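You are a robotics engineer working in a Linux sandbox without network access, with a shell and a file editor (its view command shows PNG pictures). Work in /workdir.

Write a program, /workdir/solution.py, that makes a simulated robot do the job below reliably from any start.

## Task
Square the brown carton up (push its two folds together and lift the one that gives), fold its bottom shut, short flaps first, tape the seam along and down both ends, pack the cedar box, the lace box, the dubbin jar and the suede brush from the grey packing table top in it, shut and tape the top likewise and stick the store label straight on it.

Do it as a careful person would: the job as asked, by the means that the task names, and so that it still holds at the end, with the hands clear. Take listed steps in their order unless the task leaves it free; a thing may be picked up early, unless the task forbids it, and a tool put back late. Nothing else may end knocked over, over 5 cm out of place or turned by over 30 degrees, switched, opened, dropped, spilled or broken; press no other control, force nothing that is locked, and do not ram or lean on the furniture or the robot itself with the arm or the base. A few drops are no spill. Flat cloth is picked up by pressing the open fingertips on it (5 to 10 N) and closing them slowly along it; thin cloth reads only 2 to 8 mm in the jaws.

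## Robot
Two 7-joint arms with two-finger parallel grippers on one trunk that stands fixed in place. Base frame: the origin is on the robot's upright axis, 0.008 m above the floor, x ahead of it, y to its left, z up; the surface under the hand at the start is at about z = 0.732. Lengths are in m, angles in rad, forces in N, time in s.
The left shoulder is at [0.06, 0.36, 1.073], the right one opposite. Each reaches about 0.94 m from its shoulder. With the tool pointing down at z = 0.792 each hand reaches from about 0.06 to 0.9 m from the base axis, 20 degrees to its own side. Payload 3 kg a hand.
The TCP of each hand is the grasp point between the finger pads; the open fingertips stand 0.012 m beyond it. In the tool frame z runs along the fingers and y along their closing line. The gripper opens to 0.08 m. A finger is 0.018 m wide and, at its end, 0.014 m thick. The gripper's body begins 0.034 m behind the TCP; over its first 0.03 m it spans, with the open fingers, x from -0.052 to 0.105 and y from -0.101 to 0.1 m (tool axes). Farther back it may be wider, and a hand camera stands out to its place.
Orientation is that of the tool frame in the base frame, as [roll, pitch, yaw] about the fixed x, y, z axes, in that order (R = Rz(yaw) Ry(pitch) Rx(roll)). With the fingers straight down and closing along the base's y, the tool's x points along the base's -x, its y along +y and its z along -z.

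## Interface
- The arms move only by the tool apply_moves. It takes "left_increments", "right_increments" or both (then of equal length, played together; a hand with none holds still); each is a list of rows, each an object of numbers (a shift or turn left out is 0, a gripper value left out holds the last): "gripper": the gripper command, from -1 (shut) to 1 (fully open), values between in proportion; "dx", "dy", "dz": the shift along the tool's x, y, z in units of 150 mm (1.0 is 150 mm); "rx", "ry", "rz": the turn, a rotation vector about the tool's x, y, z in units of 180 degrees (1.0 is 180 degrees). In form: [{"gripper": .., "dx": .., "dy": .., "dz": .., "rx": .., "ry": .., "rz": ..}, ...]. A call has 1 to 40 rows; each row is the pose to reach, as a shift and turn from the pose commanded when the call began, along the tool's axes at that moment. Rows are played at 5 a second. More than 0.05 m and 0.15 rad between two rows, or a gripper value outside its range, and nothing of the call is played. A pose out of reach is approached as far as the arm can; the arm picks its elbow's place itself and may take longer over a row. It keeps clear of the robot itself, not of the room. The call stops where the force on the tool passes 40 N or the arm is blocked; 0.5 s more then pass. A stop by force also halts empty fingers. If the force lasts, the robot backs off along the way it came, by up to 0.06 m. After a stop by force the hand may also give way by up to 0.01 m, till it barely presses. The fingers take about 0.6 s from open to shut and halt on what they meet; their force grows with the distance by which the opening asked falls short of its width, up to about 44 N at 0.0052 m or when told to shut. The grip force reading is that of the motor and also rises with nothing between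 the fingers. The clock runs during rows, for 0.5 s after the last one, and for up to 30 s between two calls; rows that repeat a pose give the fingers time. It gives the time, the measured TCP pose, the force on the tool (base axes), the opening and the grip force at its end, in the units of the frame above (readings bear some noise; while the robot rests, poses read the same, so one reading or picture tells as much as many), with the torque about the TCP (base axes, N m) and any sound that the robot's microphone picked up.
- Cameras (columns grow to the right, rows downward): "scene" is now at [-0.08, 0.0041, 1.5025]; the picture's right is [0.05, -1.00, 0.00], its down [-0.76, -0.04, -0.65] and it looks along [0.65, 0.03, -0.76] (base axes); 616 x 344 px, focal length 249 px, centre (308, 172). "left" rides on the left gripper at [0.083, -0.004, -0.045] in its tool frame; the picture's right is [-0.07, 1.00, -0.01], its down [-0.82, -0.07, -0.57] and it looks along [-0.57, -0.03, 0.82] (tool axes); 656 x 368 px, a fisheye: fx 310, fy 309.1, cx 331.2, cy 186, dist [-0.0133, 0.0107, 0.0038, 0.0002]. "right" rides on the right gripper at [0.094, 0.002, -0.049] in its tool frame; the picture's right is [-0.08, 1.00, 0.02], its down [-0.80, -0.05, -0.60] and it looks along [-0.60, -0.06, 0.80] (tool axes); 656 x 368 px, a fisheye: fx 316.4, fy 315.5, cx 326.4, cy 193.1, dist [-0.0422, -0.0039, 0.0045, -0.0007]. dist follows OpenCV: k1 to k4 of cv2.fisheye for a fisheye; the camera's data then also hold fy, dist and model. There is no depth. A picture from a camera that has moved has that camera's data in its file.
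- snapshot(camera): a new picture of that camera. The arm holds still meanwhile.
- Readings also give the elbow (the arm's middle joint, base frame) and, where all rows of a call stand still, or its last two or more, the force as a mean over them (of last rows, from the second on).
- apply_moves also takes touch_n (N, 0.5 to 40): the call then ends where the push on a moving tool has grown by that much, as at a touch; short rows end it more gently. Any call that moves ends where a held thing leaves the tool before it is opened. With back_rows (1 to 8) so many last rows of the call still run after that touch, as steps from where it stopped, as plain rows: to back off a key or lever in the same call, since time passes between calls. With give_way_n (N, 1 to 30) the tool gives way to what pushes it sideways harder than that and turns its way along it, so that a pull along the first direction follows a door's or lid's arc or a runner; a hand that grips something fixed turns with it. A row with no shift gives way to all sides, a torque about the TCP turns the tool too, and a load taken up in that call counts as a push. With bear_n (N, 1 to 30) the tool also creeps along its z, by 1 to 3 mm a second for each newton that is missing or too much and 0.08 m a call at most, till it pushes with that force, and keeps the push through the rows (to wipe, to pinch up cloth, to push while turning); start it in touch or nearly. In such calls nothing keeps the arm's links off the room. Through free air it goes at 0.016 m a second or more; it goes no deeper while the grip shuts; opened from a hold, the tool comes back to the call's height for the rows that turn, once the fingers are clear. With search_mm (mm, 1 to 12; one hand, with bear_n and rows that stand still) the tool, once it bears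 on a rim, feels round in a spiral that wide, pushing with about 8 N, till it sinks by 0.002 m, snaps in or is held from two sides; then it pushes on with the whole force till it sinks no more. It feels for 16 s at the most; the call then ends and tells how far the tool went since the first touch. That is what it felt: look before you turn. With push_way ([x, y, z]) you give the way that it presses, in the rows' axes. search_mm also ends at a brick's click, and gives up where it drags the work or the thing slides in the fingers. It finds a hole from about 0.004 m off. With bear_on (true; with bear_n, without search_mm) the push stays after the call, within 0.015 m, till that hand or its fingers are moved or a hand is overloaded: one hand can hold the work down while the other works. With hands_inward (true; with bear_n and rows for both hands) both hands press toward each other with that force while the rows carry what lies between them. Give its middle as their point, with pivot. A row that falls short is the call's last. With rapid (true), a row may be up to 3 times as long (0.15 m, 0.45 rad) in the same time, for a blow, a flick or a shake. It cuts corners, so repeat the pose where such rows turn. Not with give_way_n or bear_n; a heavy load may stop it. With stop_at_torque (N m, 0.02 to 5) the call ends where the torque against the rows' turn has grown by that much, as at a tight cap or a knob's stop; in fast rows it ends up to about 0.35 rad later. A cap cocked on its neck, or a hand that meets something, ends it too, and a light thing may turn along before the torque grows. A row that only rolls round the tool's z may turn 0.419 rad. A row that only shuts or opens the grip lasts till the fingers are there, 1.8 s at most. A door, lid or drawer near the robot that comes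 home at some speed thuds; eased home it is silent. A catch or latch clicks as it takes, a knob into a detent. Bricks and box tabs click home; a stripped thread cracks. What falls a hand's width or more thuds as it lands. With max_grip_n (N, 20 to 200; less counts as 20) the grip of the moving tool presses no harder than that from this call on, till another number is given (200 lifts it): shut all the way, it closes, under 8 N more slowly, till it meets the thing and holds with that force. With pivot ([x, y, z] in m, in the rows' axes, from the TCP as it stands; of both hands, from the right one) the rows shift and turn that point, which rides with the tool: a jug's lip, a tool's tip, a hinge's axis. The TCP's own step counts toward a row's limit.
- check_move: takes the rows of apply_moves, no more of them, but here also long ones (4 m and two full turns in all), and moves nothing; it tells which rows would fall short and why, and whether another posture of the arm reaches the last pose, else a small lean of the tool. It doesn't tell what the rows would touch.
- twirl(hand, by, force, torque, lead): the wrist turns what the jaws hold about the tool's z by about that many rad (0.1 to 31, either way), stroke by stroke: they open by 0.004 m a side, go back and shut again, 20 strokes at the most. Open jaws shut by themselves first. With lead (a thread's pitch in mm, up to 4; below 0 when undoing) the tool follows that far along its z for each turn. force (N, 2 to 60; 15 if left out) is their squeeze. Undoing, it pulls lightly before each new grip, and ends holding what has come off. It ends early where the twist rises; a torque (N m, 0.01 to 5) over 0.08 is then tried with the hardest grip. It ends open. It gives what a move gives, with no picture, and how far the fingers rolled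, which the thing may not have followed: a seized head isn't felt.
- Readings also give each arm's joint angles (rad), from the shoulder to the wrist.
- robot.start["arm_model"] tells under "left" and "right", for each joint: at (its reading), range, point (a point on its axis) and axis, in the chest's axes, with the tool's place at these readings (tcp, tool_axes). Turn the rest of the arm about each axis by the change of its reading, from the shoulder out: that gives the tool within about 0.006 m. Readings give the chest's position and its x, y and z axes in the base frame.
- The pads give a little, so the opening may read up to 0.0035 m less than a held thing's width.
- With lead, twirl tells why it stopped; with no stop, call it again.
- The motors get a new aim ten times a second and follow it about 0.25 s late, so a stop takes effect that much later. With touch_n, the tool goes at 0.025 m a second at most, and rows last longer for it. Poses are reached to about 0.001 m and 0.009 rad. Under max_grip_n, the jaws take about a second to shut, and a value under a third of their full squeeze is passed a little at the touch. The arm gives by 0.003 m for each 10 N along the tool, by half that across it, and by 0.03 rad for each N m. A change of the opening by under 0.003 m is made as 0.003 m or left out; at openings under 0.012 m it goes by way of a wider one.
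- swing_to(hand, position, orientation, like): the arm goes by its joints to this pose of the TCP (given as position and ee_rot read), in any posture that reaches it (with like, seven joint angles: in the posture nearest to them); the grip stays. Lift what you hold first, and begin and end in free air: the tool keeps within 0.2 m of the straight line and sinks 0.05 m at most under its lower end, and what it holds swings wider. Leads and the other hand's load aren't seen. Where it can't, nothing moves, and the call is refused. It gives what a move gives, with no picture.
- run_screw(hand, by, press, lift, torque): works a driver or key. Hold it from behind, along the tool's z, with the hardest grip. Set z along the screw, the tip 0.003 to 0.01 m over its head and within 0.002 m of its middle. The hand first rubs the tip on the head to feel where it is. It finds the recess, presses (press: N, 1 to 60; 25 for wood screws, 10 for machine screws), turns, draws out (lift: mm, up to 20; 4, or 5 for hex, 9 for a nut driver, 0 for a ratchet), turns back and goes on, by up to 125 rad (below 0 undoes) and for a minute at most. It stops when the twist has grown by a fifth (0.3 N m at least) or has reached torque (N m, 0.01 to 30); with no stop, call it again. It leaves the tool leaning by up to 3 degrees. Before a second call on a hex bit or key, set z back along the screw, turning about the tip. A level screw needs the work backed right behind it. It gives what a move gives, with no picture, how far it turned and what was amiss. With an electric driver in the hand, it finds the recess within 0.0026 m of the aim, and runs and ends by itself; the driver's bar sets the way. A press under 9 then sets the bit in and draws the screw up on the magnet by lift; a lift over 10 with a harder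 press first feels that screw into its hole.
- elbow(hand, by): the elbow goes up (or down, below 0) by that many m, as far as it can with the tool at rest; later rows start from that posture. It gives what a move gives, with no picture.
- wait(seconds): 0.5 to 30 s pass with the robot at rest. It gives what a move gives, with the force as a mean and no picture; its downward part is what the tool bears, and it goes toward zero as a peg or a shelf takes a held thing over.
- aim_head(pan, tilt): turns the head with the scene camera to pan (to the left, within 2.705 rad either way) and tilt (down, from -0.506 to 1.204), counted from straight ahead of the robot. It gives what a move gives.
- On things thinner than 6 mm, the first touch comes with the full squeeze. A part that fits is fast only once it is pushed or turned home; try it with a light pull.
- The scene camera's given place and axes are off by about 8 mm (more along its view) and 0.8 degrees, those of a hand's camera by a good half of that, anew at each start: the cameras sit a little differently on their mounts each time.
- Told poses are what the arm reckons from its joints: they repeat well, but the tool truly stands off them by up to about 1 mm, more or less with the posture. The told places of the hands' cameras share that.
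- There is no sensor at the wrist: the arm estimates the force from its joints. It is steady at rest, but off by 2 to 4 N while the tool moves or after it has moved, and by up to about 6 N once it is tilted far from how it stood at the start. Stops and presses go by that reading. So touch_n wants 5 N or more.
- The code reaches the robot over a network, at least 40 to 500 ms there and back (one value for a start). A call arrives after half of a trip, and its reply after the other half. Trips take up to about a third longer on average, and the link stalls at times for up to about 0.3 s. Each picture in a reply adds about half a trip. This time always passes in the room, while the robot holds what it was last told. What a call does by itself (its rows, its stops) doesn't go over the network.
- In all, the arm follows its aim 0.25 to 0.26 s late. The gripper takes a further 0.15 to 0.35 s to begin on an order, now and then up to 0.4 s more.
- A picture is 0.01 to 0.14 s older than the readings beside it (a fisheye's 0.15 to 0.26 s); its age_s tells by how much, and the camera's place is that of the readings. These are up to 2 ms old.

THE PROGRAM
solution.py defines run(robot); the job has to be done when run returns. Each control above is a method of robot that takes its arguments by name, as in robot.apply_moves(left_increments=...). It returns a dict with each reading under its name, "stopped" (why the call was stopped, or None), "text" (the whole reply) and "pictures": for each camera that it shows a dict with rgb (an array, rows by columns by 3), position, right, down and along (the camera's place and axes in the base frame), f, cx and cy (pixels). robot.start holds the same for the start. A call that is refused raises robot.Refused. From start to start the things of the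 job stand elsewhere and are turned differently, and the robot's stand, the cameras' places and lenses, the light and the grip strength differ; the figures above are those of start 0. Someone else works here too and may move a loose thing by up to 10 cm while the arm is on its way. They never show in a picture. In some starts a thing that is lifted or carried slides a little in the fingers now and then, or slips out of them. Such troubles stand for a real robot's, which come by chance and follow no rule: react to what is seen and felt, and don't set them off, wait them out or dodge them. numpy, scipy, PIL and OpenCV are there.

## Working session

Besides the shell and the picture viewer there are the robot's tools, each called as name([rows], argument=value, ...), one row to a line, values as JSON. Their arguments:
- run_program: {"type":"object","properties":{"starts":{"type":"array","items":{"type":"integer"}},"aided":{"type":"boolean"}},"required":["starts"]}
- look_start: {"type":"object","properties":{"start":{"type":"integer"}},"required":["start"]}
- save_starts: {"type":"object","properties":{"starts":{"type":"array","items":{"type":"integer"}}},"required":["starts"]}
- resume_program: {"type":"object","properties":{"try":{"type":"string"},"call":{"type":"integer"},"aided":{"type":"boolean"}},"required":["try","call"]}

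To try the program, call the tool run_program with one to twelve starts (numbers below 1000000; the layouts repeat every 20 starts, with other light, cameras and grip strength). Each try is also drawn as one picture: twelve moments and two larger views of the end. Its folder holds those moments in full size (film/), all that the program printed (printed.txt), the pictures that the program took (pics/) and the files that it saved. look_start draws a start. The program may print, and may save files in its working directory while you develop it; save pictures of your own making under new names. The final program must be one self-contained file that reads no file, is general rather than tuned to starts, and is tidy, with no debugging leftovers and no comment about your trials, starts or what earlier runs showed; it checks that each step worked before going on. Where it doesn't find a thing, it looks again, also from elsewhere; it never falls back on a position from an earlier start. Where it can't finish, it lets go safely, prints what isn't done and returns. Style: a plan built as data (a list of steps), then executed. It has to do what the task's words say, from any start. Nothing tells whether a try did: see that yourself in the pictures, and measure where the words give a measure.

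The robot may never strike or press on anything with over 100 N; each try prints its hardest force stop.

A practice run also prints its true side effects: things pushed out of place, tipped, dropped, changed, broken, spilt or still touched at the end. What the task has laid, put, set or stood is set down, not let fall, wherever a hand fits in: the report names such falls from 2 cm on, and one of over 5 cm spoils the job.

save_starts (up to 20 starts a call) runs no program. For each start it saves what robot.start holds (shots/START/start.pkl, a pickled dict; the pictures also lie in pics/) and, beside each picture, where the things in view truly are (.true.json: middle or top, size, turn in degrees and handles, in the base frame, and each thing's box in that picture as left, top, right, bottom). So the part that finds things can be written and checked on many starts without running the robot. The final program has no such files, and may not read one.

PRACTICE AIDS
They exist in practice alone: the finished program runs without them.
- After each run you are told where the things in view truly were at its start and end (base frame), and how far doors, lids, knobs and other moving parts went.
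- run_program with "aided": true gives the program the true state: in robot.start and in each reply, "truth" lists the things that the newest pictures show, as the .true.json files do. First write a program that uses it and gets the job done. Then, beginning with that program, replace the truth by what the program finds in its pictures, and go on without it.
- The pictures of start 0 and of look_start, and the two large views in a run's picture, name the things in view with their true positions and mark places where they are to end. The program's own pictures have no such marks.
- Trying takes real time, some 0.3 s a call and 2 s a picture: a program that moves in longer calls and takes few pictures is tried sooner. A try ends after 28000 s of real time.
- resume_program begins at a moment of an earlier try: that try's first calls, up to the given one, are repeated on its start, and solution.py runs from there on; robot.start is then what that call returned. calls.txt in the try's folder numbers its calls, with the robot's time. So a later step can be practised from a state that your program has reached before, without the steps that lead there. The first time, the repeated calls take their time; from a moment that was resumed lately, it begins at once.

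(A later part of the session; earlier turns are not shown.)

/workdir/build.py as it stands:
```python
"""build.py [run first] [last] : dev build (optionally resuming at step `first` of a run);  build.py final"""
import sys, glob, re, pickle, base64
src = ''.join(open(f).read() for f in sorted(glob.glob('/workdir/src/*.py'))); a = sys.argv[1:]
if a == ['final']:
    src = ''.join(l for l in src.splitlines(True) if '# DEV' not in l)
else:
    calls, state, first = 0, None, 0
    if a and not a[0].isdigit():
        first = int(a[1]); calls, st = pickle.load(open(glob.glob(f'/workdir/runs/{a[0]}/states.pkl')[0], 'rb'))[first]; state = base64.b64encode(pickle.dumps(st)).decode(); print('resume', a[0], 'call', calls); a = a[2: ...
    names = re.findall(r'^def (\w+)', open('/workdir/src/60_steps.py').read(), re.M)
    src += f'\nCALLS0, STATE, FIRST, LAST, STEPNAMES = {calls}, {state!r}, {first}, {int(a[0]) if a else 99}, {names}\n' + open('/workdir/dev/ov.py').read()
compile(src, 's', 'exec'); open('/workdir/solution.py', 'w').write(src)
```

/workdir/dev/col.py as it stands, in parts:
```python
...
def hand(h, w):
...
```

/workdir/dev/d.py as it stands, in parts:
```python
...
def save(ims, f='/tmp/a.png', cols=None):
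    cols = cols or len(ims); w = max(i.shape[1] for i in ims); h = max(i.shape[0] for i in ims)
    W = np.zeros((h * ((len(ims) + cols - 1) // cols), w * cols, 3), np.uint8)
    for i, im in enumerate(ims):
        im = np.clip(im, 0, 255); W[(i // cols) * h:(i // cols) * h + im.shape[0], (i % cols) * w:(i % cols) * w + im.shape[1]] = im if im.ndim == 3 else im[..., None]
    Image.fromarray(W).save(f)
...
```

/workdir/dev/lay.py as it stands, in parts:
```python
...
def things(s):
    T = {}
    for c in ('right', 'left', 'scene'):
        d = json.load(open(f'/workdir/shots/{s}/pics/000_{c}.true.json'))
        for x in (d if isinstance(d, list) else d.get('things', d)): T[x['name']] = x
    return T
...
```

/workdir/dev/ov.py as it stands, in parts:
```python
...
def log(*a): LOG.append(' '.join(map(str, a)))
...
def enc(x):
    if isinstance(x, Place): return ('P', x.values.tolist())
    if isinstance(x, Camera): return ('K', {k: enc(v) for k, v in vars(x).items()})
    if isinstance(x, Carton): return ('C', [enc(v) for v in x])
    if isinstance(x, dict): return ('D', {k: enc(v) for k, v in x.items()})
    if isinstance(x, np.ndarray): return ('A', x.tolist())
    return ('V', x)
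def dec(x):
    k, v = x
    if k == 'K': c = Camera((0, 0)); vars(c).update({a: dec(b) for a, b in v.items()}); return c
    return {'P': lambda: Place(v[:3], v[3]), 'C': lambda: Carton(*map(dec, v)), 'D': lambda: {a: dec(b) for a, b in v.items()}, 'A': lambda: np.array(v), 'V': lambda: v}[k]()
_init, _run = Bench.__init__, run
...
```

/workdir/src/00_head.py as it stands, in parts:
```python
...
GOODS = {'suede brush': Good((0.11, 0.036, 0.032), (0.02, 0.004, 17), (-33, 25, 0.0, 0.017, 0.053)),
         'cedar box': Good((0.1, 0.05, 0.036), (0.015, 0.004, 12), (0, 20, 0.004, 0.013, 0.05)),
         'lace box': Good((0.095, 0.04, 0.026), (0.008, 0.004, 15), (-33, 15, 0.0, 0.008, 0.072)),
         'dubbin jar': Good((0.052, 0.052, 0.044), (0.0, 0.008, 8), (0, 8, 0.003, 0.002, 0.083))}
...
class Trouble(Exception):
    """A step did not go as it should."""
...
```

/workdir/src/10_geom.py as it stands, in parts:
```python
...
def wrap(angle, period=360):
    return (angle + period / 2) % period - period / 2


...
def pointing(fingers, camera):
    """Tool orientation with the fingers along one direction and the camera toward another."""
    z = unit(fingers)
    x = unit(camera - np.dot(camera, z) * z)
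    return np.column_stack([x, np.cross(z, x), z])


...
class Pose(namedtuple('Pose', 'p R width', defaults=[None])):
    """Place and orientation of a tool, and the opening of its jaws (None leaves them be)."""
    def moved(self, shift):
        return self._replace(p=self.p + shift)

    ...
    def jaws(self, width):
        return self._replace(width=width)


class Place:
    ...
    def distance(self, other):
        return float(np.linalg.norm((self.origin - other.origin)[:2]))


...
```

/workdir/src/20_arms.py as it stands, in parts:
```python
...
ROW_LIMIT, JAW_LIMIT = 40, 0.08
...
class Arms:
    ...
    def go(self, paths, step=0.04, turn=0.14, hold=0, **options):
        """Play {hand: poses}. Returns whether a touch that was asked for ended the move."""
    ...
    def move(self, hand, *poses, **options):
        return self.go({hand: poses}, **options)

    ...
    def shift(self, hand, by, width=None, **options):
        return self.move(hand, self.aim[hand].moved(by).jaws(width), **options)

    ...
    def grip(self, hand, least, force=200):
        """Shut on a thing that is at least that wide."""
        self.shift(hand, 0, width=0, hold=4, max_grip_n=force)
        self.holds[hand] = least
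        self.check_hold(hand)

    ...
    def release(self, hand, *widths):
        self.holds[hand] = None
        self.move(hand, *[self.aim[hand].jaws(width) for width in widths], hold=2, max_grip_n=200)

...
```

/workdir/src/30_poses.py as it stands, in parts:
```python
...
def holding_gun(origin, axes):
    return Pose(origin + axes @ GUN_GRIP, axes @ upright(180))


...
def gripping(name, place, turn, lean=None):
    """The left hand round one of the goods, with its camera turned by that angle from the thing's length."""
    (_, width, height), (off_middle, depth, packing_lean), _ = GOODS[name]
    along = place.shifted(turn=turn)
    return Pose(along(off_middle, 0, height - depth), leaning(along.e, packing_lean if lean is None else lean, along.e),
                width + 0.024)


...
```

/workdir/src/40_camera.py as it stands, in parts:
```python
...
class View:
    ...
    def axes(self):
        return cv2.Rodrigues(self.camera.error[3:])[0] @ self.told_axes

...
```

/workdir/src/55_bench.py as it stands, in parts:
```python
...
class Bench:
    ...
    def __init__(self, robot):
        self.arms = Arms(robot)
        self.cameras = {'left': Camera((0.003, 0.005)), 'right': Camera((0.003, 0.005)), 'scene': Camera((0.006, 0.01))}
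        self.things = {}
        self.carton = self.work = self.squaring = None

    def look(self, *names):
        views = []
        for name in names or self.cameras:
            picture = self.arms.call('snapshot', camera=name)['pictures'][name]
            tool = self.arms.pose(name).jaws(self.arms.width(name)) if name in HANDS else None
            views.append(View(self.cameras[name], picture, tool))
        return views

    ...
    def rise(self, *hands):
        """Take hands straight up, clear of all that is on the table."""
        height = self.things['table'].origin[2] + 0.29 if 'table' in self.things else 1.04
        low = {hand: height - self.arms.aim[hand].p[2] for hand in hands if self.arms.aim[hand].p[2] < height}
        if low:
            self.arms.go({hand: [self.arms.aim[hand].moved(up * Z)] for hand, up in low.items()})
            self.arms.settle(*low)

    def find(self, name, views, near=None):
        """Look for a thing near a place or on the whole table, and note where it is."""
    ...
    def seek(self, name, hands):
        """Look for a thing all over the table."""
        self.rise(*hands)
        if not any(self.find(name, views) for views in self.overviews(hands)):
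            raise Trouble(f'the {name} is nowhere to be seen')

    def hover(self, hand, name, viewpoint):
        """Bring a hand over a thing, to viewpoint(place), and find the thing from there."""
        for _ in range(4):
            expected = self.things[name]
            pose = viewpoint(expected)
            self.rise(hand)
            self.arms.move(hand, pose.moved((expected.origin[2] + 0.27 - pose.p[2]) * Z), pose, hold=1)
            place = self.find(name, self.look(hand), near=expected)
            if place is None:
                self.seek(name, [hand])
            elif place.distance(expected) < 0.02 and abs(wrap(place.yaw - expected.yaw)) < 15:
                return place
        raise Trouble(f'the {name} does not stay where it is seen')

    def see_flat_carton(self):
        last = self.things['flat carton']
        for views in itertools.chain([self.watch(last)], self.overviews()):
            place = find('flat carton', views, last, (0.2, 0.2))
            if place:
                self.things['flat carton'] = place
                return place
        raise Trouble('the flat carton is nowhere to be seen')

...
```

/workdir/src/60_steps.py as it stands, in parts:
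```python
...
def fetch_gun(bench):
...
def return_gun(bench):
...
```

```bash
cd /workdir && cat src/60_steps.py src/70_plan.py; cat runs/069_start104/log.txt | tail -40
```

```text
# ---------------------------------------------------------------- the steps

def calibrate(bench, views, flat, height_doubt, spans):
    """Fit the flat carton's place and the cameras' errors to each other."""
    fit = fit_outline(views, lambda v: Place(v[:3], v[3]).put(KINDS['flat carton'].solids), flat.values,
                      [0.03, 0.03, height_doubt, 5], 'tan', spans=spans, loose=list(bench.cameras.values()))
    expect(fit.agreement > 0.6, 'the views of the flat carton do not agree')
    return Place(fit.values[:3], fit.values[3])


def slot_depth(views, flat):
    """How clearly the slots between the upper flaps show where they would be, away from the fold that gives."""
    across = flat.world(lattice(np.arange(-0.047, -0.022, 0.002), [-0.11, -0.095, -0.08, 0.08, 0.095, 0.11], FLAT_THICKNESS))
    return sum(np.ptp(sample(view.contrast('white'), view.pixels(across)).mean(1)) for view in views)


def survey(bench):
    arms = bench.arms
    for wide in bench.overviews():
        flat = find('flat carton', wide, Place((0.6, 0, TABLE_HEIGHT), -90), (0.32, 0.5))
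        if flat:
            break
    expect(flat, 'the flat carton is nowhere to be seen')
    facing, close = Place(flat.origin, heading(flat.origin)), []
    arms.both([Pose(facing(-0.04, 0.17 * side, 0.3), leaning(-side * facing.s, 5, side * facing.s)) for side in (1, -1)], hold=1)
    close += bench.look(*HANDS)
    arms.both([Pose(facing(-0.1, 0.135 * side, 0.27), pointing(-Z, -facing.e)) for side in (1, -1)], hold=1)
    close += bench.look(*HANDS)
    flat = calibrate(bench, wide + close, flat, 0.015, (0.03, 0.02, 0.012, 0.006, 0.003))
    flat = max(flat, flat.shifted(turn=180), key=lambda place: slot_depth(close, place))

    feeling = fingertip(flat(z=FLAT_THICKNESS), pointing(-Z, -facing.e), 0)
    arms.both((feeling.moved(0.12 * Z), watching('right', flat)))
    arms.move('left', feeling.moved(0.012 * Z), step=0.02)
    expect(arms.move('left', feeling.moved(-0.012 * Z), step=0.002, touch_n=6), 'the carton is not felt where it is seen')
    arms.bear('left', 8)
    height = arms.pose('left').p[2] - TIP - FLAT_THICKNESS - 0.002
    bench.rise('left')
    flat = calibrate(bench, wide + close, Place([*flat.origin[:2], height], flat.yaw), 0.0001, (0.006, 0.003, 0.002))

    table = find('table', wide, Place((0.4, 0, height), 0), (0.25, 0.4))
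    expect(table, "the table's edges are not seen")
    bench.things = {'table': table, 'flat carton': flat}
    for name, e, s in (('blue store box', 0.6, 0.4), ('green store box', 0.6, -0.4), ('leaflet', 0.47, 0)):
        place = find(name, wide, table.shifted(e, s), (0.2, 0.25))
        expect(place, f'the {name} is not seen')
        bench.things[name] = place
    for name in ('tape gun', 'label', *GOODS):
        if not bench.find(name, wide + close):
            bench.seek(name, HANDS)


def take(bench, name, grip):
    """Pick one of the goods up with the left hand; grip(place) tells the turn and lean of the hand."""
    arms = bench.arms
    place = bench.hover('left', name, lambda place: gripping(name, place, *grip(place)).moved(0.12 * Z).jaws(JAW_LIMIT))
    pose = gripping(name, place, *grip(place))
    arms.move('left', pose.moved(0.045 * Z))
    expect(not arms.move('left', pose, step=0.005, touch_n=12), f'the fingers do not get round the {name}')
    width = GOODS[name].size[1]
    arms.grip('left', width - 0.012, force=20)
    expect(arms.width('left') < width + 0.004, f'the {name} lies askew in the fingers')


def make_room(bench):
    arms, things = bench.arms, bench.things
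    bench.work = choose_work_place(things)
    bench.squaring = choose_squaring_place(things, bench.work)
    room = room_needed(things, bench.squaring, bench.work)
    arms.move('right', lookout('right'))
    for _ in range(2 * len(GOODS)):
        names = [name for name in GOODS if not can_stay(things, name, room, bench.work)]
        moves = ((name, choose_parking(things, name, room, bench.work, margin)) for margin in (0.012, 0.003) for name in names)
        name, parking = next((move for move in moves if move[1]), (None, None))
        if parking is None:
            break
        spot, grip = parking
        take(bench, name, lambda place: grip)
        pose = gripping(name, spot, *grip)
        arms.move('left', arms.aim['left'].moved(0.065 * Z), pose.moved(0.065 * Z).jaws(0), pose.moved(0.012 * Z).jaws(0), step=0.025)
        arms.move('left', pose.moved(0.001 * Z).jaws(0), step=0.003, touch_n=8)
        arms.release('left', pose.width)
        bench.rise('left')
        things[name] = spot


def slide_carton(bench):
    """Two fingertips press on the flat carton and slide it to where there is room at both folds."""
    arms, goal = bench.arms, bench.squaring
    for _ in range(7):
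        flat = bench.see_flat_carton()
        if flat.distance(goal) < 0.008 and abs(wrap(flat.yaw - goal.yaw)) < 3:
            return
        path = [place for place in sliding_path(flat, goal, 13) if abs(wrap(place.yaw - flat.yaw)) < 62]
        middle = flat.toward(path[-1], 0.5)
        turn = heading(middle.origin) / 2 - middle.yaw

        def on_sheet(place, up):
            line = place.shifted(turn=turn)
            return [fingertip(line(0, 0.1 * side, FLAT_THICKNESS + up), pointing(-Z, side * line.s), 0) for side in (1, -1)]

        arms.both(on_sheet(flat, 0.12), on_sheet(flat, 0.012))
        arms.both(on_sheet(flat, 0.001), step=0.003)
        arms.both(*[on_sheet(place, 0.001) for place in path[:1] * 6 + path], step=0.012, turn=0.05, hold=1, bear_n=8)
        bench.rise(*HANDS)
    raise Trouble('the flat carton does not slide into place')


def square_up(bench):
    """Push the folds together, lift the one that gives, and bend the creases past square so that the carton stays open."""
    arms, flat = bench.arms, bench.see_flat_carton()
    arms.both(prising(flat, 2, -0.03, 0.12), prising(flat, 2, -0.02, 0.03))
    arms.both(prising(flat, 2, -0.016, 0.005), step=0.005)
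    arms.both(prising(flat, 2, -0.013), prising(flat, 2, 0.012), step=0.002, hold=1)
    arms.both(prising(flat, 5, 0.016), prising(flat, 10, 0.02), step=0.004, hold=2)
    arms.both(*[prising(flat, *stage) for stage in ((20, 0.012), (30, 0.008), (45, 0.005))],
              *[overbending(flat, *stage) for stage in OVERBENDING], step=0.008)
    tube = bench.work.shifted(turn=TUBE_TURN)
    end = tube.shifted(0.04)
    arms.both(*[overbending(flat.toward(end, share), 105, 0, 30, 12, 0, 0.05) for share in np.linspace(0, 1, 10)],
              step=0.012, turn=0.07)
    arms.both(*[overbending(end, *stage) for stage in EASING], step=0.008)
    arms.both(overbending(end, 62, 25, 15, 10, -0.035, 0.006), step=0.015)
    arms.both([arms.aim[hand].moved(0.02 * Z - 0.015 * SIDE[hand] * end.e) for hand in HANDS])
    bench.rise(*HANDS)
    bench.carton = Carton(tube, 62, None, None, None)
    expect(bench.see_tube().angle > 45, 'the carton does not stay open')
    del bench.things['flat carton']


# Angle between the walls, slope between the folds, lean of each hand, squeeze and lift.
OVERBENDING = ((55, 12, 12, 12, 0.003, 0.004), (70, 5, 20, 12, 0.002, 0.006), (90, 0, 25, 12, 0.001, 0.008),
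               (105, 0, 30, 12, 0, 0.008), (120, 0, 35, 12, 0, 0.008), (130, 0, 42, 12, 0, 0.008), (120, 0, 35, 12, 0, 0.02))
EASING = ((105, 0, 30, 10, 0, 0.008), (90, 10, 22, 10, 0, 0.004), (80, 18, 18, 10, 0, 0.003), (70, 23, 15, 10, 0, 0.003),
          (62, 25, 15, 10, -0.004, 0.003))


def stand_on_top(bench):
    """Stand the open carton up by one of its bottom flaps."""
    arms, carton = bench.arms, bench.see_tube()
    tube, height = carton.place, SHORT * sin(carton.angle) + BOARD
    pinch = upending(tube, height, 0, 0, width=0.04)
    arms.move('right', upending(tube, height, 45, 0.1, width=0.04).moved(-0.08 * tube.s),
              pinch.moved(0.07 * Z - 0.06 * tube.s), pinch.moved(-0.045 * tube.s))
    arms.move('right', pinch, step=0.012)
    arms.grip('right', 0.001)
    stand = bench.work.shifted(turn=STAND_TURN)
    arms.move('right', *[upending(tube.toward(stand, angle / 90), height, angle, 0.012) for angle in range(0, 91, 10)], step=0.015)
    arms.move('right', upending(stand, height, 90, 0), step=0.003, hold=1)
    arms.release('right', 0.04)
    arms.shift('right', 0.07 * Z)
    bench.carton = carton._replace(place=stand)
    bench.see_carton(RIM_ON_FLAPS, (0, 0, 0, 0), angle=77)


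def crease_bottom_short_flaps(bench):
    arms, rim = bench.arms, bench.see_carton(RIM_ON_FLAPS, bench.carton.flaps, bench.carton.angle).rim
    arms.both(on_bottom_short_flaps(rim, 0, 0.04, 0.08), on_bottom_short_flaps(rim, 0, 0.015))
    arms.both(*[on_bottom_short_flaps(rim, angle) for angle in (*range(0, 120, 15), 119, 119, *range(105, 29, -15))], step=0.01)
    arms.both(on_bottom_short_flaps(rim, 0, 0.02), on_bottom_short_flaps(rim, 0, 0.04, 0.08))
    flaps = bench.see_carton(RIM_ON_FLAPS, (0, 63, 0, 63), angle=87).flaps
    expect(min(flaps[1::2]) > 50, 'a short flap springs back too far')


def turn_lengthwise(bench):
    """Carry the standing carton to the work place by a long flap."""
    arms, carton = bench.arms, bench.carton

    def pinch(place, up, width):
        return Pose(place(0, -(SHORT + BOARD) / 2, RIM_ON_FLAPS + FLAP - 0.02 + up), pointing(-Z, place.e), width)

    arms.move('right', pinch(carton.place, 0.08, 0.04), pinch(carton.place, 0.04, 0.04))
    arms.move('right', pinch(carton.place, 0, 0.04), step=0.012)
    arms.grip('right', 0.001)
    arms.move('right', *[pinch(carton.place.toward(bench.work, share), 0.015, 0) for share in np.linspace(0, 1, 8)], step=0.015, turn=0.1)
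    arms.move('right', pinch(bench.work, 0, 0), step=0.003, hold=1)
    arms.release('right', 0.03)
    arms.shift('right', 0.07 * Z)
    bench.carton = carton._replace(place=bench.work)
    carton = bench.see_carton(RIM_ON_FLAPS, carton.flaps)
    expect(carton.place.distance(bench.work) < 0.02, 'the carton is not at the work place')


def crease_top_short_flaps(bench):
    arms, carton = bench.arms, bench.see_carton(RIM_UPRIGHT, bench.carton.flaps)
    rim = carton.rim
    arms.both(on_top_short_flaps(rim, 0, 0.02, 0.1), on_top_short_flaps(rim, 0, 0.018))
    arms.both(*[on_top_short_flaps(rim, angle) for angle in (0, 10, 20, *range(30, 120, 15), 119, 119, 90, 65, 45)], step=0.01)
    arms.both(on_top_short_flaps(rim, 45, up=0.1))
    flaps = bench.see_carton(RIM_UPRIGHT, (carton.flaps[0], 60, carton.flaps[2], 60)).flaps
    expect(min(flaps[1::2]) > 50, 'a short flap springs back too far')


def fold_long_flaps(bench, height):
    """The left hand keeps the short flaps down till the first long flap is over them, then folds the second."""
    arms, rim, empty = bench.arms, bench.carton.rim, height == RIM_ON_FLAPS
    angles = [-10, 0, 12, 24, 36, 48] if empty else [-80, -60, -45, -30, -15, 0, 15, 30, 48]

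    def on_flap_at(hand, angle, up=0.0):
        return on_long_flap(rim, hand, angle, up, by_edge=empty)

    arms.both((holding_short_flaps(rim, 0.12), on_flap_at('right', angles[0], 0.06 if empty else 0.14)),
              (holding_short_flaps(rim, 0.06), on_flap_at('right', angles[0], 0.015 if empty else 0.03)))
    arms.move('left', holding_short_flaps(rim, 0), step=0.01, hold=1)
    arms.move('right', *[on_flap_at('right', angle) for angle in angles[1:]], step=0.008, hold=1)
    arms.move('left', holding_short_flaps(rim, 0.13), step=0.02)
    arms.move('right', *[on_flap_at('right', angle) for angle in (57, 68, 79, 90)], on_flap_at('right', 90, -0.003), step=0.008, hold=1)
    arms.bear('right', 14)
    arms.move('left', on_flap_at('left', angles[0], 0.05 if empty else 0.12), on_flap_at('left', angles[0], 0.015 if empty else 0.03))
    arms.move('left', *[on_flap_at('left', angle) for angle in (*angles[1:], 60, 75, 90)], on_flap_at('left', 90, -0.004), step=0.01, hold=3)
    arms.both(*[[on_flap_at(hand, angle) for hand in HANDS] for angle in (75, 60, 45, 30, 15)], step=0.012)
    arms.both([on_flap_at(hand, 0, 0.03) for hand in HANDS])
    arms.settle(*HANDS)
    flaps = bench.see_carton(height, HALF_SHUT).flaps
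    expect(min(flaps[::2]) > 25, 'a long flap springs back too far')


HALF_SHUT = (44, 90, 44, 90)


def fetch_gun(bench):
    arms = bench.arms
    place = bench.hover('right', 'tape gun', lambda place: holding_gun(place.origin, place.axes.T).moved(0.2 * Z).jaws(JAW_LIMIT))
    pose = holding_gun(place.origin, place.axes.T).jaws(0.05)
    arms.move('right', pose.moved(0.1 * Z), pose.moved(0.035 * Z))
    expect(not arms.move('right', pose, step=0.005, touch_n=12), "the fingers do not get round the gun's handle")
    arms.grip('right', 0.015)
    bench.rise('right')


def return_gun(bench):
    arms, place = bench.arms, bench.things['tape gun']
    pose = holding_gun(place.origin, place.axes.T)
    arms.move('right', pose.moved(0.25 * Z), pose.moved(0.015 * Z))
    arms.move('right', pose, step=0.002, touch_n=10)
    arms.release('right', 0.05)
    bench.rise('right')


def tape_seam(bench, height):
    """Roll the tape up the far end, along the seam and down the near end, while the left hand holds the flaps shut."""
    arms = bench.arms
    fetch_gun(bench)
    face = bench.see_carton(height, HALF_SHUT, hands=['left']).face
    r, end = ROLLER_RADIUS, LONG / 2 + BOARD

    def roll(*stages, **options):
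        arms.move('right', *[taping(face, *stage) for stage in stages], **options)

    arms.move('left', holding_long_flaps(face, 0.1, JAW_LIMIT), holding_long_flaps(face, 0.06, JAW_LIMIT))
    arms.move('left', *[holding_long_flaps(face, up, width) for up, width in ((0.02, 0.08), (0.014, 0.065), (0.01, 0.05), (0.006, 0.035))], step=0.008)
    arms.move('left', holding_long_flaps(face, -0.003, 0.035), step=0.003)
    arms.bear('left', 14)
    arms.move('right', taping(face, end + r + 0.02, 0.04, 88).moved(-0.2 * face.s))
    roll((end + r + 0.02, 0.02, 88), (end + r + 0.014, -0.055, 88), step=0.03)
    roll((end + r - 0.009, -0.055, 88), step=0.004, hold=2)
    roll((end + r - 0.009, -0.004, 88), *[(end - 0.007 + (r - 0.002) * cos(a), r * sin(a) - 0.002, 88) for a in (22, 45, 67, 90)], step=0.007, hold=1)
    roll((0.02, r - 0.003, 88), step=0.01, hold=1)
    arms.shift('left', 0.03 * Z, step=0.01)
    arms.shift('left', 0.2 * face.s + 0.05 * Z)
    arms.settle('left')
    roll((-0.02, r - 0.004, 70), (-0.06, r - 0.006, 52), (0.004 - end, r - 0.007, 40), step=0.012, hold=1)
    arms.move('left', pressing(face, 0.05, 0.2, 0.06, 0.06), pressing(face, 0.05, 0, 0.025, 0.06))
    arms.move('left', pressing(face, 0.05, 0, 0, 0.06), step=0.005)
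    arms.bear('left', 14)
    roll((-end - 0.008, r - 0.007, 40), (-end - r - 0.006, -0.002, 38), (-end - r - 0.006, -0.005, 35), step=0.005, hold=1)
    roll((0.006 - end - r, -0.005, 35), step=0.003, hold=1)
    roll((0.006 - end - r, -0.05, 35), step=0.008, hold=1)
    roll((-end - r - 0.02, -0.05, 35), (-end - r - 0.02, 0.05, 45), step=0.015)
    arms.shift('left', 0.04 * Z, step=0.015)
    arms.settle('left')
    arms.move('left', watching('left', bench.carton.place))
    arms.move('right', taping(face, 0, 0.08, 45).moved(-0.2 * face.s))
    return_gun(bench)
    bench.see_carton(height, (90, 90, 90, 90))


def turn_over(bench):
    """Turn the carton end over end between both hands, a quarter turn at a time."""
    arms, place, squeeze = bench.arms, bench.carton.place, 0.0055
    arms.both(clamping(place, 0, 0.025, -0.04, 0.12))
    for start, below, lifts in ((0, 0.025, (0, 0.003)), (90, 0.088, (0.002, 0))):
        arms.both(clamping(place, start, below, -0.015, lifts[0]), step=0.03)
        arms.both(clamping(place, start, below, squeeze, lifts[0]), step=0.003, hold=1)
        path = [clamping(place.toward(bench.work, turn / 90), start + turn, below, squeeze, 0.015) for turn in range(0, 91, 10)]
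        arms.both(*path, step=0.02, turn=0.1, hold=1)
        place = bench.work
        arms.both(clamping(place, start + 90, below, squeeze, lifts[1]), step=0.003, hold=1)
        arms.both(clamping(place, start + 90, below, -0.015, lifts[1]), step=0.005)
    arms.both(clamping(place, 180, 0.088, -0.025, 0.02), clamping(place, 180, 0.088, -0.08, 0.18))
    bench.carton = bench.carton._replace(place=place)
    bench.see_carton(RIM_UPRIGHT, (0, 0, 0, 0))


def spread_long_flaps(bench):
    arms, rim = bench.arms, bench.carton.rim
    arms.both(spreading(rim, 0, 0.16), spreading(rim, 0, 0.1))
    arms.both(*[spreading(rim, angle) for angle in (*range(0, 106, 15), *range(105, 29, -15))], step=0.012)
    bench.rise(*HANDS)
    expect(max(bench.see_carton(RIM_UPRIGHT, SPREAD).flaps[::2]) < -40, 'a long flap does not stay out of the way')


def pack(bench, name):
    arms, (roll, tilt, e, s, up), width = bench.arms, GOODS[name].stow, GOODS[name].size[1]
    solids = round_open_carton(bench.things, name, bench.carton.place)
    take(bench, name, lambda place: easiest_grip(name, place, solids)[:1])
    bench.rise('left')
    place = bench.see_carton(RIM_UPRIGHT, bench.carton.flaps, hands=['right']).place

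    def inside(share, above):
        return reaching_in(place, roll * share, tilt, e * share, s, up + above)

    arms.move('left', inside(0, 0.25 - up), inside(0, 0.16 - up))
    arms.move('left', inside(0, 0.015), step=0.012)
    arms.move('left', *[inside(share, 0.015 * (1 - share ** 2)) for share in (0.25, 0.5, 0.75, 1)], step=0.005, turn=0.06, hold=1)
    arms.release('left', width + 0.004, width + 0.008, width + 0.014)
    arms.move('left', inside(1, 0.025), inside(0.66, 0.03), inside(0.33, 0.03), inside(0, 0.03), step=0.01, turn=0.08)
    arms.move('left', inside(0, 0.22 - up), step=0.02)


def stick_label(bench):
    arms, things = bench.arms, bench.things
    face = bench.carton.face
    label = bench.hover('right', 'label', lambda place: Pose(place(0.02, 0, 0.2), pointing(-Z, place.e), JAW_LIMIT))
    solids = solids_of(things, [name for name in FIXTURES if name != 'label']) + bench.carton.place.put([block(LONG, SHORT, RIM_UPRIGHT)])
    side = max((1, -1), key=lambda side: min(ease('right', peeling(label, side, 0.06, -0.003, 0.02), solids), 0.01))
    arms.move('right', peeling(label, side, 0.06, 0.1, 0.02), peeling(label, side, 0.06, 0.02, 0.02))
    arms.move('right', *[peeling(label, side, out, up, 0.02) for out, up in ((0.06, 0.003), (0.045, -0.003), (0.03, -0.003))], step=0.004)
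    arms.move('right', *[peeling(label, side, np.sqrt(LABEL_WIDTH ** 2 - up ** 2) - LABEL_WIDTH / 2, up, width)
                         for up, width in ((0.008, 0.02), (0.016, 0.02), (0.028, 0.014), (0.028, 0.014), (0.028, 0.014), (0.033, 0))], step=0.003, hold=4)
    arms.move('right', peeling(label, side, 0.02, 0.07, 0), step=0.006)
    arms.move('right', peeling(label, side, 0.02, 0.14, 0), step=0.015)
    arms.move('right', laying_label(face, side, 0.11, 0, 0.1), laying_label(face, side, 0.05, 0), step=0.03, turn=0.12, hold=1)
    bench.look('left', 'right')
    arms.move('right', laying_label(face, side, 0.018, 0), step=0.004)
    arms.move('left', pressing(face, 0.03 * side, 0.1, 0.1), pressing(face, 0.03 * side, -0.036, 0.025))
    arms.move('left', pressing(face, 0.03 * side, -0.036, -0.003), step=0.004, hold=2)
    arms.move('right', laying_label(face, side, 0.018, 0.014), hold=3)
    arms.move('right', laying_label(face, side, 0.018, 0.014, 0.03), step=0.004)
    arms.move('right', laying_label(face, side, 0.08, 0.014, 0.1))
    arms.move('left', pressing(face, 0.03 * side, -0.036, 0.02),
              *[pressing(face, e * side, -0.036, up) for e in (0, -0.03) for up in (0.02, -0.003, -0.003, -0.003, 0.02)], step=0.005)
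    bench.rise(*HANDS)
    bench.watch(bench.carton.place)


def withdraw(bench):
    bench.rise(*HANDS)
    bench.arms.both([lookout(hand) for hand in HANDS])


# ---------------------------------------------------------------- the plan

Step = namedtuple('Step', 'what do arguments', defaults=[()])
PLAN = [
    Step('find the things', survey),
    Step('make room on the table', make_room),
    Step('slide the flat carton clear', slide_carton),
    Step('square the carton up', square_up),
    Step('stand it bottom up', stand_on_top),
    Step('fold the short bottom flaps', crease_bottom_short_flaps),
    Step('turn the seam toward the robot', turn_lengthwise),
    Step('fold the long bottom flaps', fold_long_flaps, [RIM_ON_FLAPS]),
    Step('tape the bottom', tape_seam, [RIM_ON_FLAPS]),
    Step('turn the carton over', turn_over),
    Step('bend the long top flaps out', spread_long_flaps),
    *(Step(f'pack the {name}', pack, [name]) for name in GOODS),
    Step('fold the short top flaps', crease_top_short_flaps),
    Step('fold the long top flaps', fold_long_flaps, [RIM_UPRIGHT]),
    Step('tape the top', tape_seam, [RIM_UPRIGHT]),
    Step('stick the label on', stick_label),
    Step('take the hands away', withdraw),
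]


def run(robot):
    bench = Bench(robot)
    for step in PLAN:
        step.do(bench, *step.arguments)
STEP 0 find the things @0
  #1 t3 L1166 l* [0.379 0.471 1.15 ] F[0 0 0] w79.9 r* [ 0.38 -0.47  1.15] F[-1  0  0] w79.9 
  #5 t8 L1172 l* [0.503 0.141 1.04 ] F[0 0 1] w79.9 r* [ 0.484 -0.198  1.04 ] F[-1  0  0] w79.9 
  #8 t12 L1174 l* [0.441 0.11  1.01 ] F[ 1 -1  2] w79.9 r* [ 0.426 -0.16   1.01 ] F[-2  0  0] w79.9 
  #11 t16 L1180 l* [ 0.534 -0.024  0.888] F[0 0 1] w0.0 r* [ 0.535 -0.265  1.054] F[-2  0  0] w79.9 
  #12 t18 L1181 l* [ 0.534 -0.024  0.779] F[1 1 1] w0.0 r [ 0.535 -0.265  1.054] F[-1  0  0] w79.9 
  #13 t20 L1182 l* [ 0.535 -0.024  0.769] F[0 0 1] w0.0 r [ 0.535 -0.265  1.054] F[-1  0  0] w79.9 stopped in row 7 (left hand): the force on the tool changed by as much as was asked; the commanded pose now lies on the row's line, as far along as th
  #14 t22 L1183 l* [ 0.535 -0.024  0.769] F[-2  0 10] w0.0 r [ 0.535 -0.265  1.054] F[-1  0  0] w79.9 
  #15 t24 L1185 l* [ 0.533 -0.022  1.039] F[ 1 -1  0] w0.0 r [ 0.535 -0.265  1.054] F[-1  0 -1] w79.9 
FIND tape gun [ 0.548 -0.292  3.086] [2.9  0.88] [-1.  0.]
FIND label [  0.486  -0.476 166.329] [3.2  0.94] [-0. -1.]
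FIND suede brush [ 0.474  0.4   46.177] [0.95 0.68] [ 1. -3.]
FIND cedar box [  0.621   0.435 -29.934] [0.76 0.76] [-1. -4.]
FIND lace box [  0.64    0.247 -72.897] [0.66 0.65] [ 1. -3.]
FIND dubbin jar [  0.483   0.304 -18.656] [0.9  0.78] [-0. -1.]
STEP 1 make room on the table @15
  #16 t29 L1217 l [ 0.533 -0.023  1.039] F[-1  0  1] w0.0 r* [ 0.379 -0.47   1.149] F[-2  1  0] w79.9 
  #17 t33 L1203 l* [0.638 0.255 0.886] F[0 0 1] w79.9 r [ 0.38  -0.47   1.149] F[-1  0  0] w79.9 
FIND lace box [  0.64    0.248 -72.507] [0.81 0.88] [ 1. -2.]
  #19 t35 L1205 l* [0.638 0.256 0.811] F[-1  0  1] w64.0 r [ 0.379 -0.47   1.149] F[-1 -1  0] w79.9 
  #20 t37 L1206 l* [0.639 0.255 0.783] F[0 0 2] w64.0 r [ 0.379 -0.47   1.149] F[-1 -1  1] w79.9 stopped in row 8 (left hand): the force on the tool changed by as much as was asked; the commanded pose now lies on the row's line, as far along as th
FAIL Trouble('the fingers do not get round the lace box') [1587, 1225, 1206, 1145]
```

```bash
cd /workdir && ls runs/069_start104 runs/069_start104/* | head -60; cat runs/069_start104/calls.txt | cut -c1-250 | tail; cat runs/069_start104/printed.txt; cat dev/d.py
```

```text
runs/069_start104/calls.txt
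runs/069_start104/film.png
runs/069_start104/log.txt
runs/069_start104/printed.txt
runs/069_start104/rec.pkl
runs/069_start104/solution.py
runs/069_start104/states.pkl

runs/069_start104:
calls.txt
film
film.png
log.txt
pics
printed.txt
rec.pkl
solution.py
states.pkl

runs/069_start104/film:
00_0s.png
01_4s.png
02_4s.png
03_12s.png
04_18s.png
05_24s.png
06_24s.png
07_29s.png
08_35s.png
09_38s.png
10_38s.png
11_38s.png

runs/069_start104/pics:
000_left.json
000_left.png
000_right.json
000_right.png
000_scene.json
000_scene.png
002_left.json
002_left.png
003_right.json
003_right.png
004_scene.json
004_scene.png
006_left.json
006_left.png
007_right.json
007_right.png
010_left.json
010_left.png
011_right.json
011_right.png
022_left.json
022_left.png
026_left.json
026_left.png
027_right.json
027_right.png
14 21.6 s apply_moves
15 23.7 s apply_moves
16 29.1 s apply_moves
17 33.0 s apply_moves
18 33.2 s snapshot
19 34.7 s apply_moves
20 37.0 s apply_moves
21 37.2 s snapshot
22 37.5 s snapshot
23 37.8 s snapshot
step 1 make room on the table FAIL Trouble('the fingers do not get round the lace box') [1587, 1225, 1206, 1145]
"""offline access to src + recordings"""
import glob, pickle, sys, os, shutil
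from PIL import Image
exec(''.join(open(f).read() for f in sorted(glob.glob('/workdir/src/[0-7]*.py'))))
np.set_printoptions(precision=4, suppress=True, linewidth=200)
def keep():
    for f in glob.glob('/workdir/runs/*/rec.pkl'):
        shutil.move(f, '/workdir/data/' + f.split('/')[-2] + '.pkl')
def recs(name):
    keep(); R = pickle.load(open(sorted(glob.glob(f'/workdir/data/{name}*.pkl'))[0], 'rb'))
    for r in R:
        if 'pic' in r: r['pic']['rgb'] = cv2.imdecode(r['pic']['rgb'], 1)
    return R
def save(ims, f='/tmp/a.png', cols=None):
    cols = cols or len(ims); w = max(i.shape[1] for i in ims); h = max(i.shape[0] for i in ims)
    W = np.zeros((h * ((len(ims) + cols - 1) // cols), w * cols, 3), np.uint8)
    for i, im in enumerate(ims):
        im = np.clip(im, 0, 255); W[(i // cols) * h:(i // cols) * h + im.shape[0], (i % cols) * w:(i % cols) * w + im.shape[1]] = im if im.ndim == 3 else im[..., None]
    Image.fromarray(W).save(f)
import json
def shot(k):
    S = pickle.load(open(f'/workdir/shots/{k}/start.pkl', 'rb')); T = {}
    for c in ('right', 'left', 'scene'):
        d = json.load(open(f'/workdir/shots/{k}/pics/000_{c}.true.json'))
        for x in (d if isinstance(d, list) else d.get('things', d)): T[x['name']] = x
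    return [dict(tag='park', cam=c, pic=S['pictures'][c], truth=T, tool=None if c == 'scene' else (np.array(S[c + '_position']), Rotation.from_euler('xyz', S[c + '_ee_rot']).as_matrix(), 0.08)) for c in ('left', 'right', 'scene')]
def views(R):
    E = {c: Camera(np.array([.003, .005]) * (1 + (c == 'scene'))) for c in ('left', 'right', 'scene')}
    V = [View(E[r['cam']], r['pic'], r['tool'] and Pose(*r['tool'])) for r in R]
    for v, r in zip(V, R): v.name = r['cam']; v.raw = r['pic']['rgb'].astype(np.float32)
    return V
def alltruth(R): return {k: v for r in R for k, v in r['truth'].items()}
def true_flat(T):
    zt = T['red tape gun']['foot_top_z'][0]
    l, k = np.array(T['brown carton left wall']['centre']), np.array(T['brown carton back wall']['centre']); u = unit((k - l) * [1, 1, 0]); c = l + 0.11 * u; c[2] = zt
    return Place(c, heading(u))
def draw(v, solids, screens=(), im=None, sc=2, col=(0,255,255)):
    if im is None: im=cv2.resize(v.raw,None,fx=sc,fy=sc,interpolation=cv2.INTER_CUBIC).clip(0,255).astype(np.uint8)
    a,b,sh=edge_samples(solids,0.006); C=np.vstack([s.reshape(-1,3) for s in solids]); P=C[a]+sh*(C[b]-C[a]); ch,n=outline(v,solids,P,C[b]-C[a],list(screens))
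    for p in (v.pixels(P[ch])+.5)*sc-.5: cv2.circle(im,tuple(int(round(x)) for x in p),1,col,-1)
    return im
def load(k, run='068'):
    R = recs(f'0??_start{k}'); V = views(R); o, yaw, E = pickle.load(open('/workdir/data/cal.pkl', 'rb'))[k]; T = alltruth(R)
    for v in V[:3]: v.camera.error = E[v.name]
    return R, V, T
def ortho(v, P):
    px = v.pixels(P).astype(np.float32); return cv2.remap(v.raw, px[..., 0], px[..., 1], cv2.INTER_CUBIC).clip(0, 255)
def tplace(x, turn=0): return Place([*x['centre'][:2], x['foot_top_z'][0]], x['yaw'] + turn)
def grid(im, n):
    im = im.copy(); im[::n] = im[::n] * 0.6 + [0, 100, 100]; im[:, ::n] = im[:, ::n] * 0.6 + [0, 100, 100]; return im
```

```bash
cd /workdir && cat > dev/m2.py <<'E'
import sys; from PIL import Image
fs=sys.argv[2:]; cols=int(sys.argv[1]); ims=[Image.open(f).convert('RGB') for f in fs]
w=max(i.width for i in ims); h=max(i.height for i in ims); W=Image.new('RGB',(w*cols,h*((len(ims)+cols-1)//cols)))
for k,i in enumerate(ims): W.paste(i,((k%cols)*w,(k//cols)*h))
W.save('/tmp/a.png')
E
python3 dev/m2.py 2 runs/069_start104/pics/022_left.png runs/069_start104/pics/026_left.png
```

```text
(no output)
```

View /tmp/a.png

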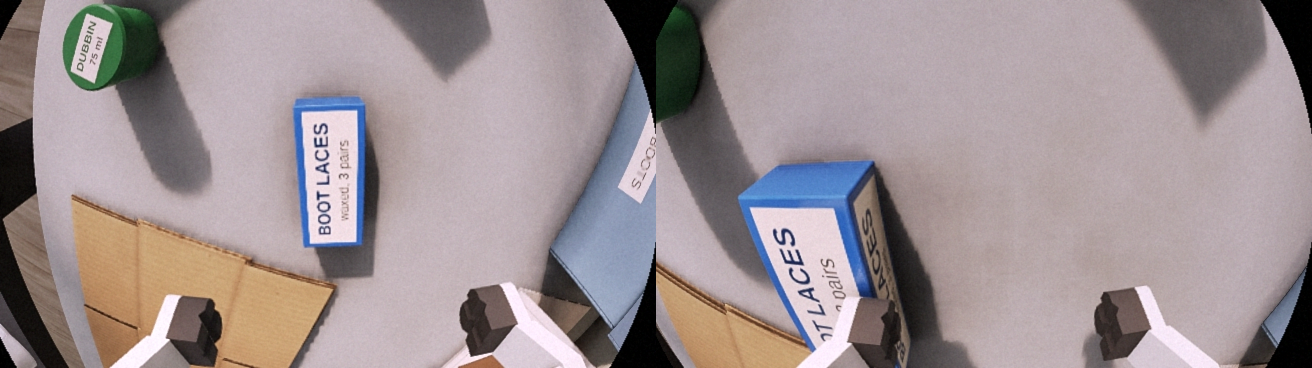

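```bash
cd /workdir && python3 - <<'E'
import re
s=open('src/60_steps.py').read()
a=s.index('def take(bench'); b=s.index('def make_room')
s=s[:a]+'''def pick_up(bench, hand, name, hold, heights, widths, force):
    """Take a thing at the pose hold(place), looking at it from each of the heights on the way down."""
    arms = bench.arms
    for _ in range(4):
        pose = hold(bench.hover(hand, name, hold, heights))
        arms.move(hand, pose.moved(0.035 * Z))
        if not arms.move(hand, pose, step=0.005, touch_n=12):
            arms.shift(hand, 0, width=0, hold=4, max_grip_n=force)
            if widths[0] < arms.width(hand) < widths[1]:
                arms.holds[hand] = widths[0]
                bench.carried[hand] = pose
                return
            arms.release(hand, pose.width)
        bench.rise(hand)
    raise Trouble(f'the fingers do not get hold of the {name}')


def take(bench, name, grip):
    """Pick one of the goods up with the left hand; grip(place) tells the turn and lean of the hand."""
    width = GOODS[name].size[1]
    pick_up(bench, 'left', name, lambda place: gripping(name, place, *grip(place)), (0.12, 0.05), (width - 0.008, width + 0.004), 20)


def set_down(bench, hand, pose, height=0.25):
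    """Carry what a hand holds to a pose on the table, coming from that height, and let go."""
    arms = bench.arms
    arms.move(hand, pose.moved(height * Z).jaws(0), pose.moved(0.015 * Z).jaws(0), step=0.03)
    arms.move(hand, pose.jaws(0), step=0.002, touch_n=9)
    arms.release(hand, pose.width)
    bench.rise(hand)


'''+s[b:]
a=s.index("        pose = gripping(name, spot, *grip)\n"); b=s.index("        things[name] = spot")
s=s[:a]+'''        arms.shift('left', 0.065 * Z, step=0.025)
        set_down(bench, 'left', gripping(name, spot, *grip), 0.065)
'''+s[b:]
a=s.index('def fetch_gun'); b=s.index('def tape_seam')
s=s[:a]+'''def fetch_gun(bench):
    pick_up(bench, 'right', 'tape gun', lambda place: holding_gun(place.origin, place.axes.T).jaws(0.05), (0.2, 0.1), (0.015, 0.03), 200)
    bench.rise('right')


'''+s[b:]
s=s.replace("    return_gun(bench)\n","    set_down(bench, 'right', bench.carried['right'])\n")
s=s.replace("lambda place: Pose(place(0.02, 0, 0.2), pointing(-Z, place.e), JAW_LIMIT))","lambda place: Pose(place(0.02), pointing(-Z, place.e)), [0.2])")
open('src/60_steps.py','w').write(s)
s=open('src/55_bench.py').read()
a=s.index('    def hover('); b=s.index('    def see_flat_carton')
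s=s[:a]+'''    def hover(self, hand, name, hold, heights):
        """Bring a hand down toward the pose hold(place) at a thing, and find the thing anew from each of the heights."""
        self.rise(hand)
        for _ in range(5):
            for height in heights:
                expected = self.things[name]
                pose = hold(expected).moved(height * Z).jaws(JAW_LIMIT)
                self.arms.move(hand, pose.moved(max(0, self.arms.aim[hand].p[2] - pose.p[2]) * Z), pose, hold=1)
                place = self.find(name, self.look(hand), near=expected)
                if not (place and place.distance(expected) < 0.02 and abs(wrap(place.yaw - expected.yaw)) < 15):
                    break
            else:
                return place
            self.rise(hand)
            if place is None:
                self.seek(name, [hand])
        raise Trouble(f'the {name} does not stay where it is seen')

'''+s[b:]
s=s.replace("        self.things = {}\n","        self.things = {}       # the place of each thing\n        self.carried = {}      # the pose at which each hand took up its load\n")
open('src/55_bench.py','w').write(s)
s=open('dev/ov.py').read()
s=s.replace("    if isinstance(x, Carton):","    if isinstance(x, Pose): return ('O', [enc(v) for v in x])\n    if isinstance(x, Carton):")
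s=s.replace("'C': lambda:","'O': lambda: Pose(*map(dec, v)), 'C': lambda:")
open('dev/ov.py','w').write(s)
E
cat > dev/lg.sh <<'E'
#!/bin/bash
# lg.sh run [tail-lines] : log of a run without the routine lines
f=$(ls -d /workdir/runs/$1* | tail -1)/log.txt
if [ -n "$2" ]; then tail -n $2 $f | cut -c1-230; else grep -v '^  #' $f | cut -c1-230; fi
E
chmod +x dev/lg.sh; python3 build.py
```

```text
(no output)
```

run_program(starts=[104], aided=true)

```text
start 104: the program ran to its end; ended at 285 s after 147 calls; force stops 0; side effects: kit gun is still touched; picture: runs/070_start104/film.png
truly, at the start (base frame, m): brown carton middle [0.541, 0.052, 0.745], turned -94.0 degrees; cedar box middle [0.622, 0.439, 0.762], turned -30.0 degrees; brown carton inside top [0.496, 0.055, 0.822], turned -94.0 degrees; lace box middle [0.639, 0.25, 0.757], turned 108.0 degrees; dubbin jar middle [0.483, 0.305, 0.766], turned 76.0 degrees; suede brush middle [0.473, 0.403, 0.76], turned 45.0 degrees; store label middle [0.486, -0.475, 0.819], turned -104.0 degrees; brown carton back wall middle [0.529, -0.098, 0.755], turned to 178.0 degrees (shut 90.0, open 0.0); brown carton back top flap middle [0.618, -0.105, 0.755], turned to 0.0 degrees (shut 90.0, open 0.0); brown carton back bottom flap middle [0.441, -0.091, 0.755], turned to 0.0 degrees (shut 90.0, open 0.0); red tape gun middle [0.549, -0.292, 0.773], turned 2.0 degrees; brown carton front top flap middle [0.629, 0.045, 0.745], turned to 0.0 degrees (shut 90.0, open 0.0); brown carton left wall middle [0.544, 0.087, 0.752], turned to 2.0 degrees (shut 90.0, open 0.0); brown carton front bottom flap middle [0.452, 0.059, 0.745], turned to 0.0 degrees (shut 90.0, open 0.0); brown carton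 left top flap middle [0.628, 0.08, 0.752], turned to 0.0 degrees (shut 90.0, open 0.0); brown carton left bottom flap middle [0.459, 0.093, 0.752], turned to 0.0 degrees (shut 90.0, open 0.0)
truly, at the end (base frame, m): brown carton middle [0.518, -0.089, 0.87], turned -6.0 degrees; cedar box middle [0.622, 0.439, 0.762], turned -30.0 degrees; brown carton inside top [0.527, -0.013, 0.915], turned -6.0 degrees; lace box middle [0.724, 0.239, 0.757], turned 86.0 degrees; dubbin jar middle [0.483, 0.305, 0.766], turned 76.0 degrees; suede brush middle [0.473, 0.403, 0.76], turned 45.0 degrees; store label middle [0.486, -0.475, 0.819], turned -104.0 degrees; red tape gun middle [0.468, -0.151, 1.132], turned 20.0 degrees; brown carton front bottom flap middle [0.522, -0.059, 0.944], turned to 52.7 degrees (shut 90.0, open 0.0); brown carton back bottom flap middle [0.538, 0.032, 0.944], turned to 52.9 degrees (shut 90.0, open 0.0); brown carton back wall middle [0.541, 0.063, 0.87], turned to 92.6 degrees (shut 90.0, open 0.0); brown carton left bottom flap middle [0.456, -0.007, 0.918], turned to 88.8 degrees (shut 90.0, open 0.0); brown carton left wall middle [0.419, -0.001, 0.87], turned to 87.4 degrees (shut 90.0, open 0.0); brown carton right bottom flap middle [0.603, -0.02, 0.918], turned to 88.8 degrees (shut 90.0, open 0.0); brown carton back top flap middle [0.541, 0.062, 0.781], turned to 1.1 degrees (shut 90.0, open 0.0); brown carton right wall middle [0.641, -0.025, 0.87], turned to 87.4 degrees (shut 90.0, open 0.0)
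truly, parts that move: brown carton back wall turns from 90 (shut) to 0 (open) degrees: 178 at the start, 58.3 to 178 on the way, 92.6 at the end; brown carton back top flap turns from 90 (shut) to 0 (open) degrees: 0 at the start, -1 to 4.6 on the way, 1.1 at the end; brown carton back bottom flap turns from 90 (shut) to 0 (open) degrees: 0 at the start, -1.9 to 90.3 on the way, 52.9 at the end; brown carton front top flap turns from 90 (shut) to 0 (open) degrees: 0 at the start, 0 to 8.5 on the way, 1.9 at the end; brown carton left wall turns from 90 (shut) to 0 (open) degrees: 2 at the start, 2 to 121.7 on the way, 87.4 at the end; brown carton front bottom flap turns from 90 (shut) to 0 (open) degrees: 0 at the start, -2.4 to 90.3 on the way, 52.7 at the end; brown carton left top flap turns from 90 (shut) to 0 (open) degrees: 0 at the start, 0 to 0.1 on the way, 0.1 at the end; brown carton left bottom flap turns from 90 (shut) to 0 (open) degrees: 0 at the start, 0 to 96.4 on the way, 88.8 at the end
step 8 tape the bottom FAIL Blocked('out of reach') [1596, 1429, 1231, 333, 328]
```

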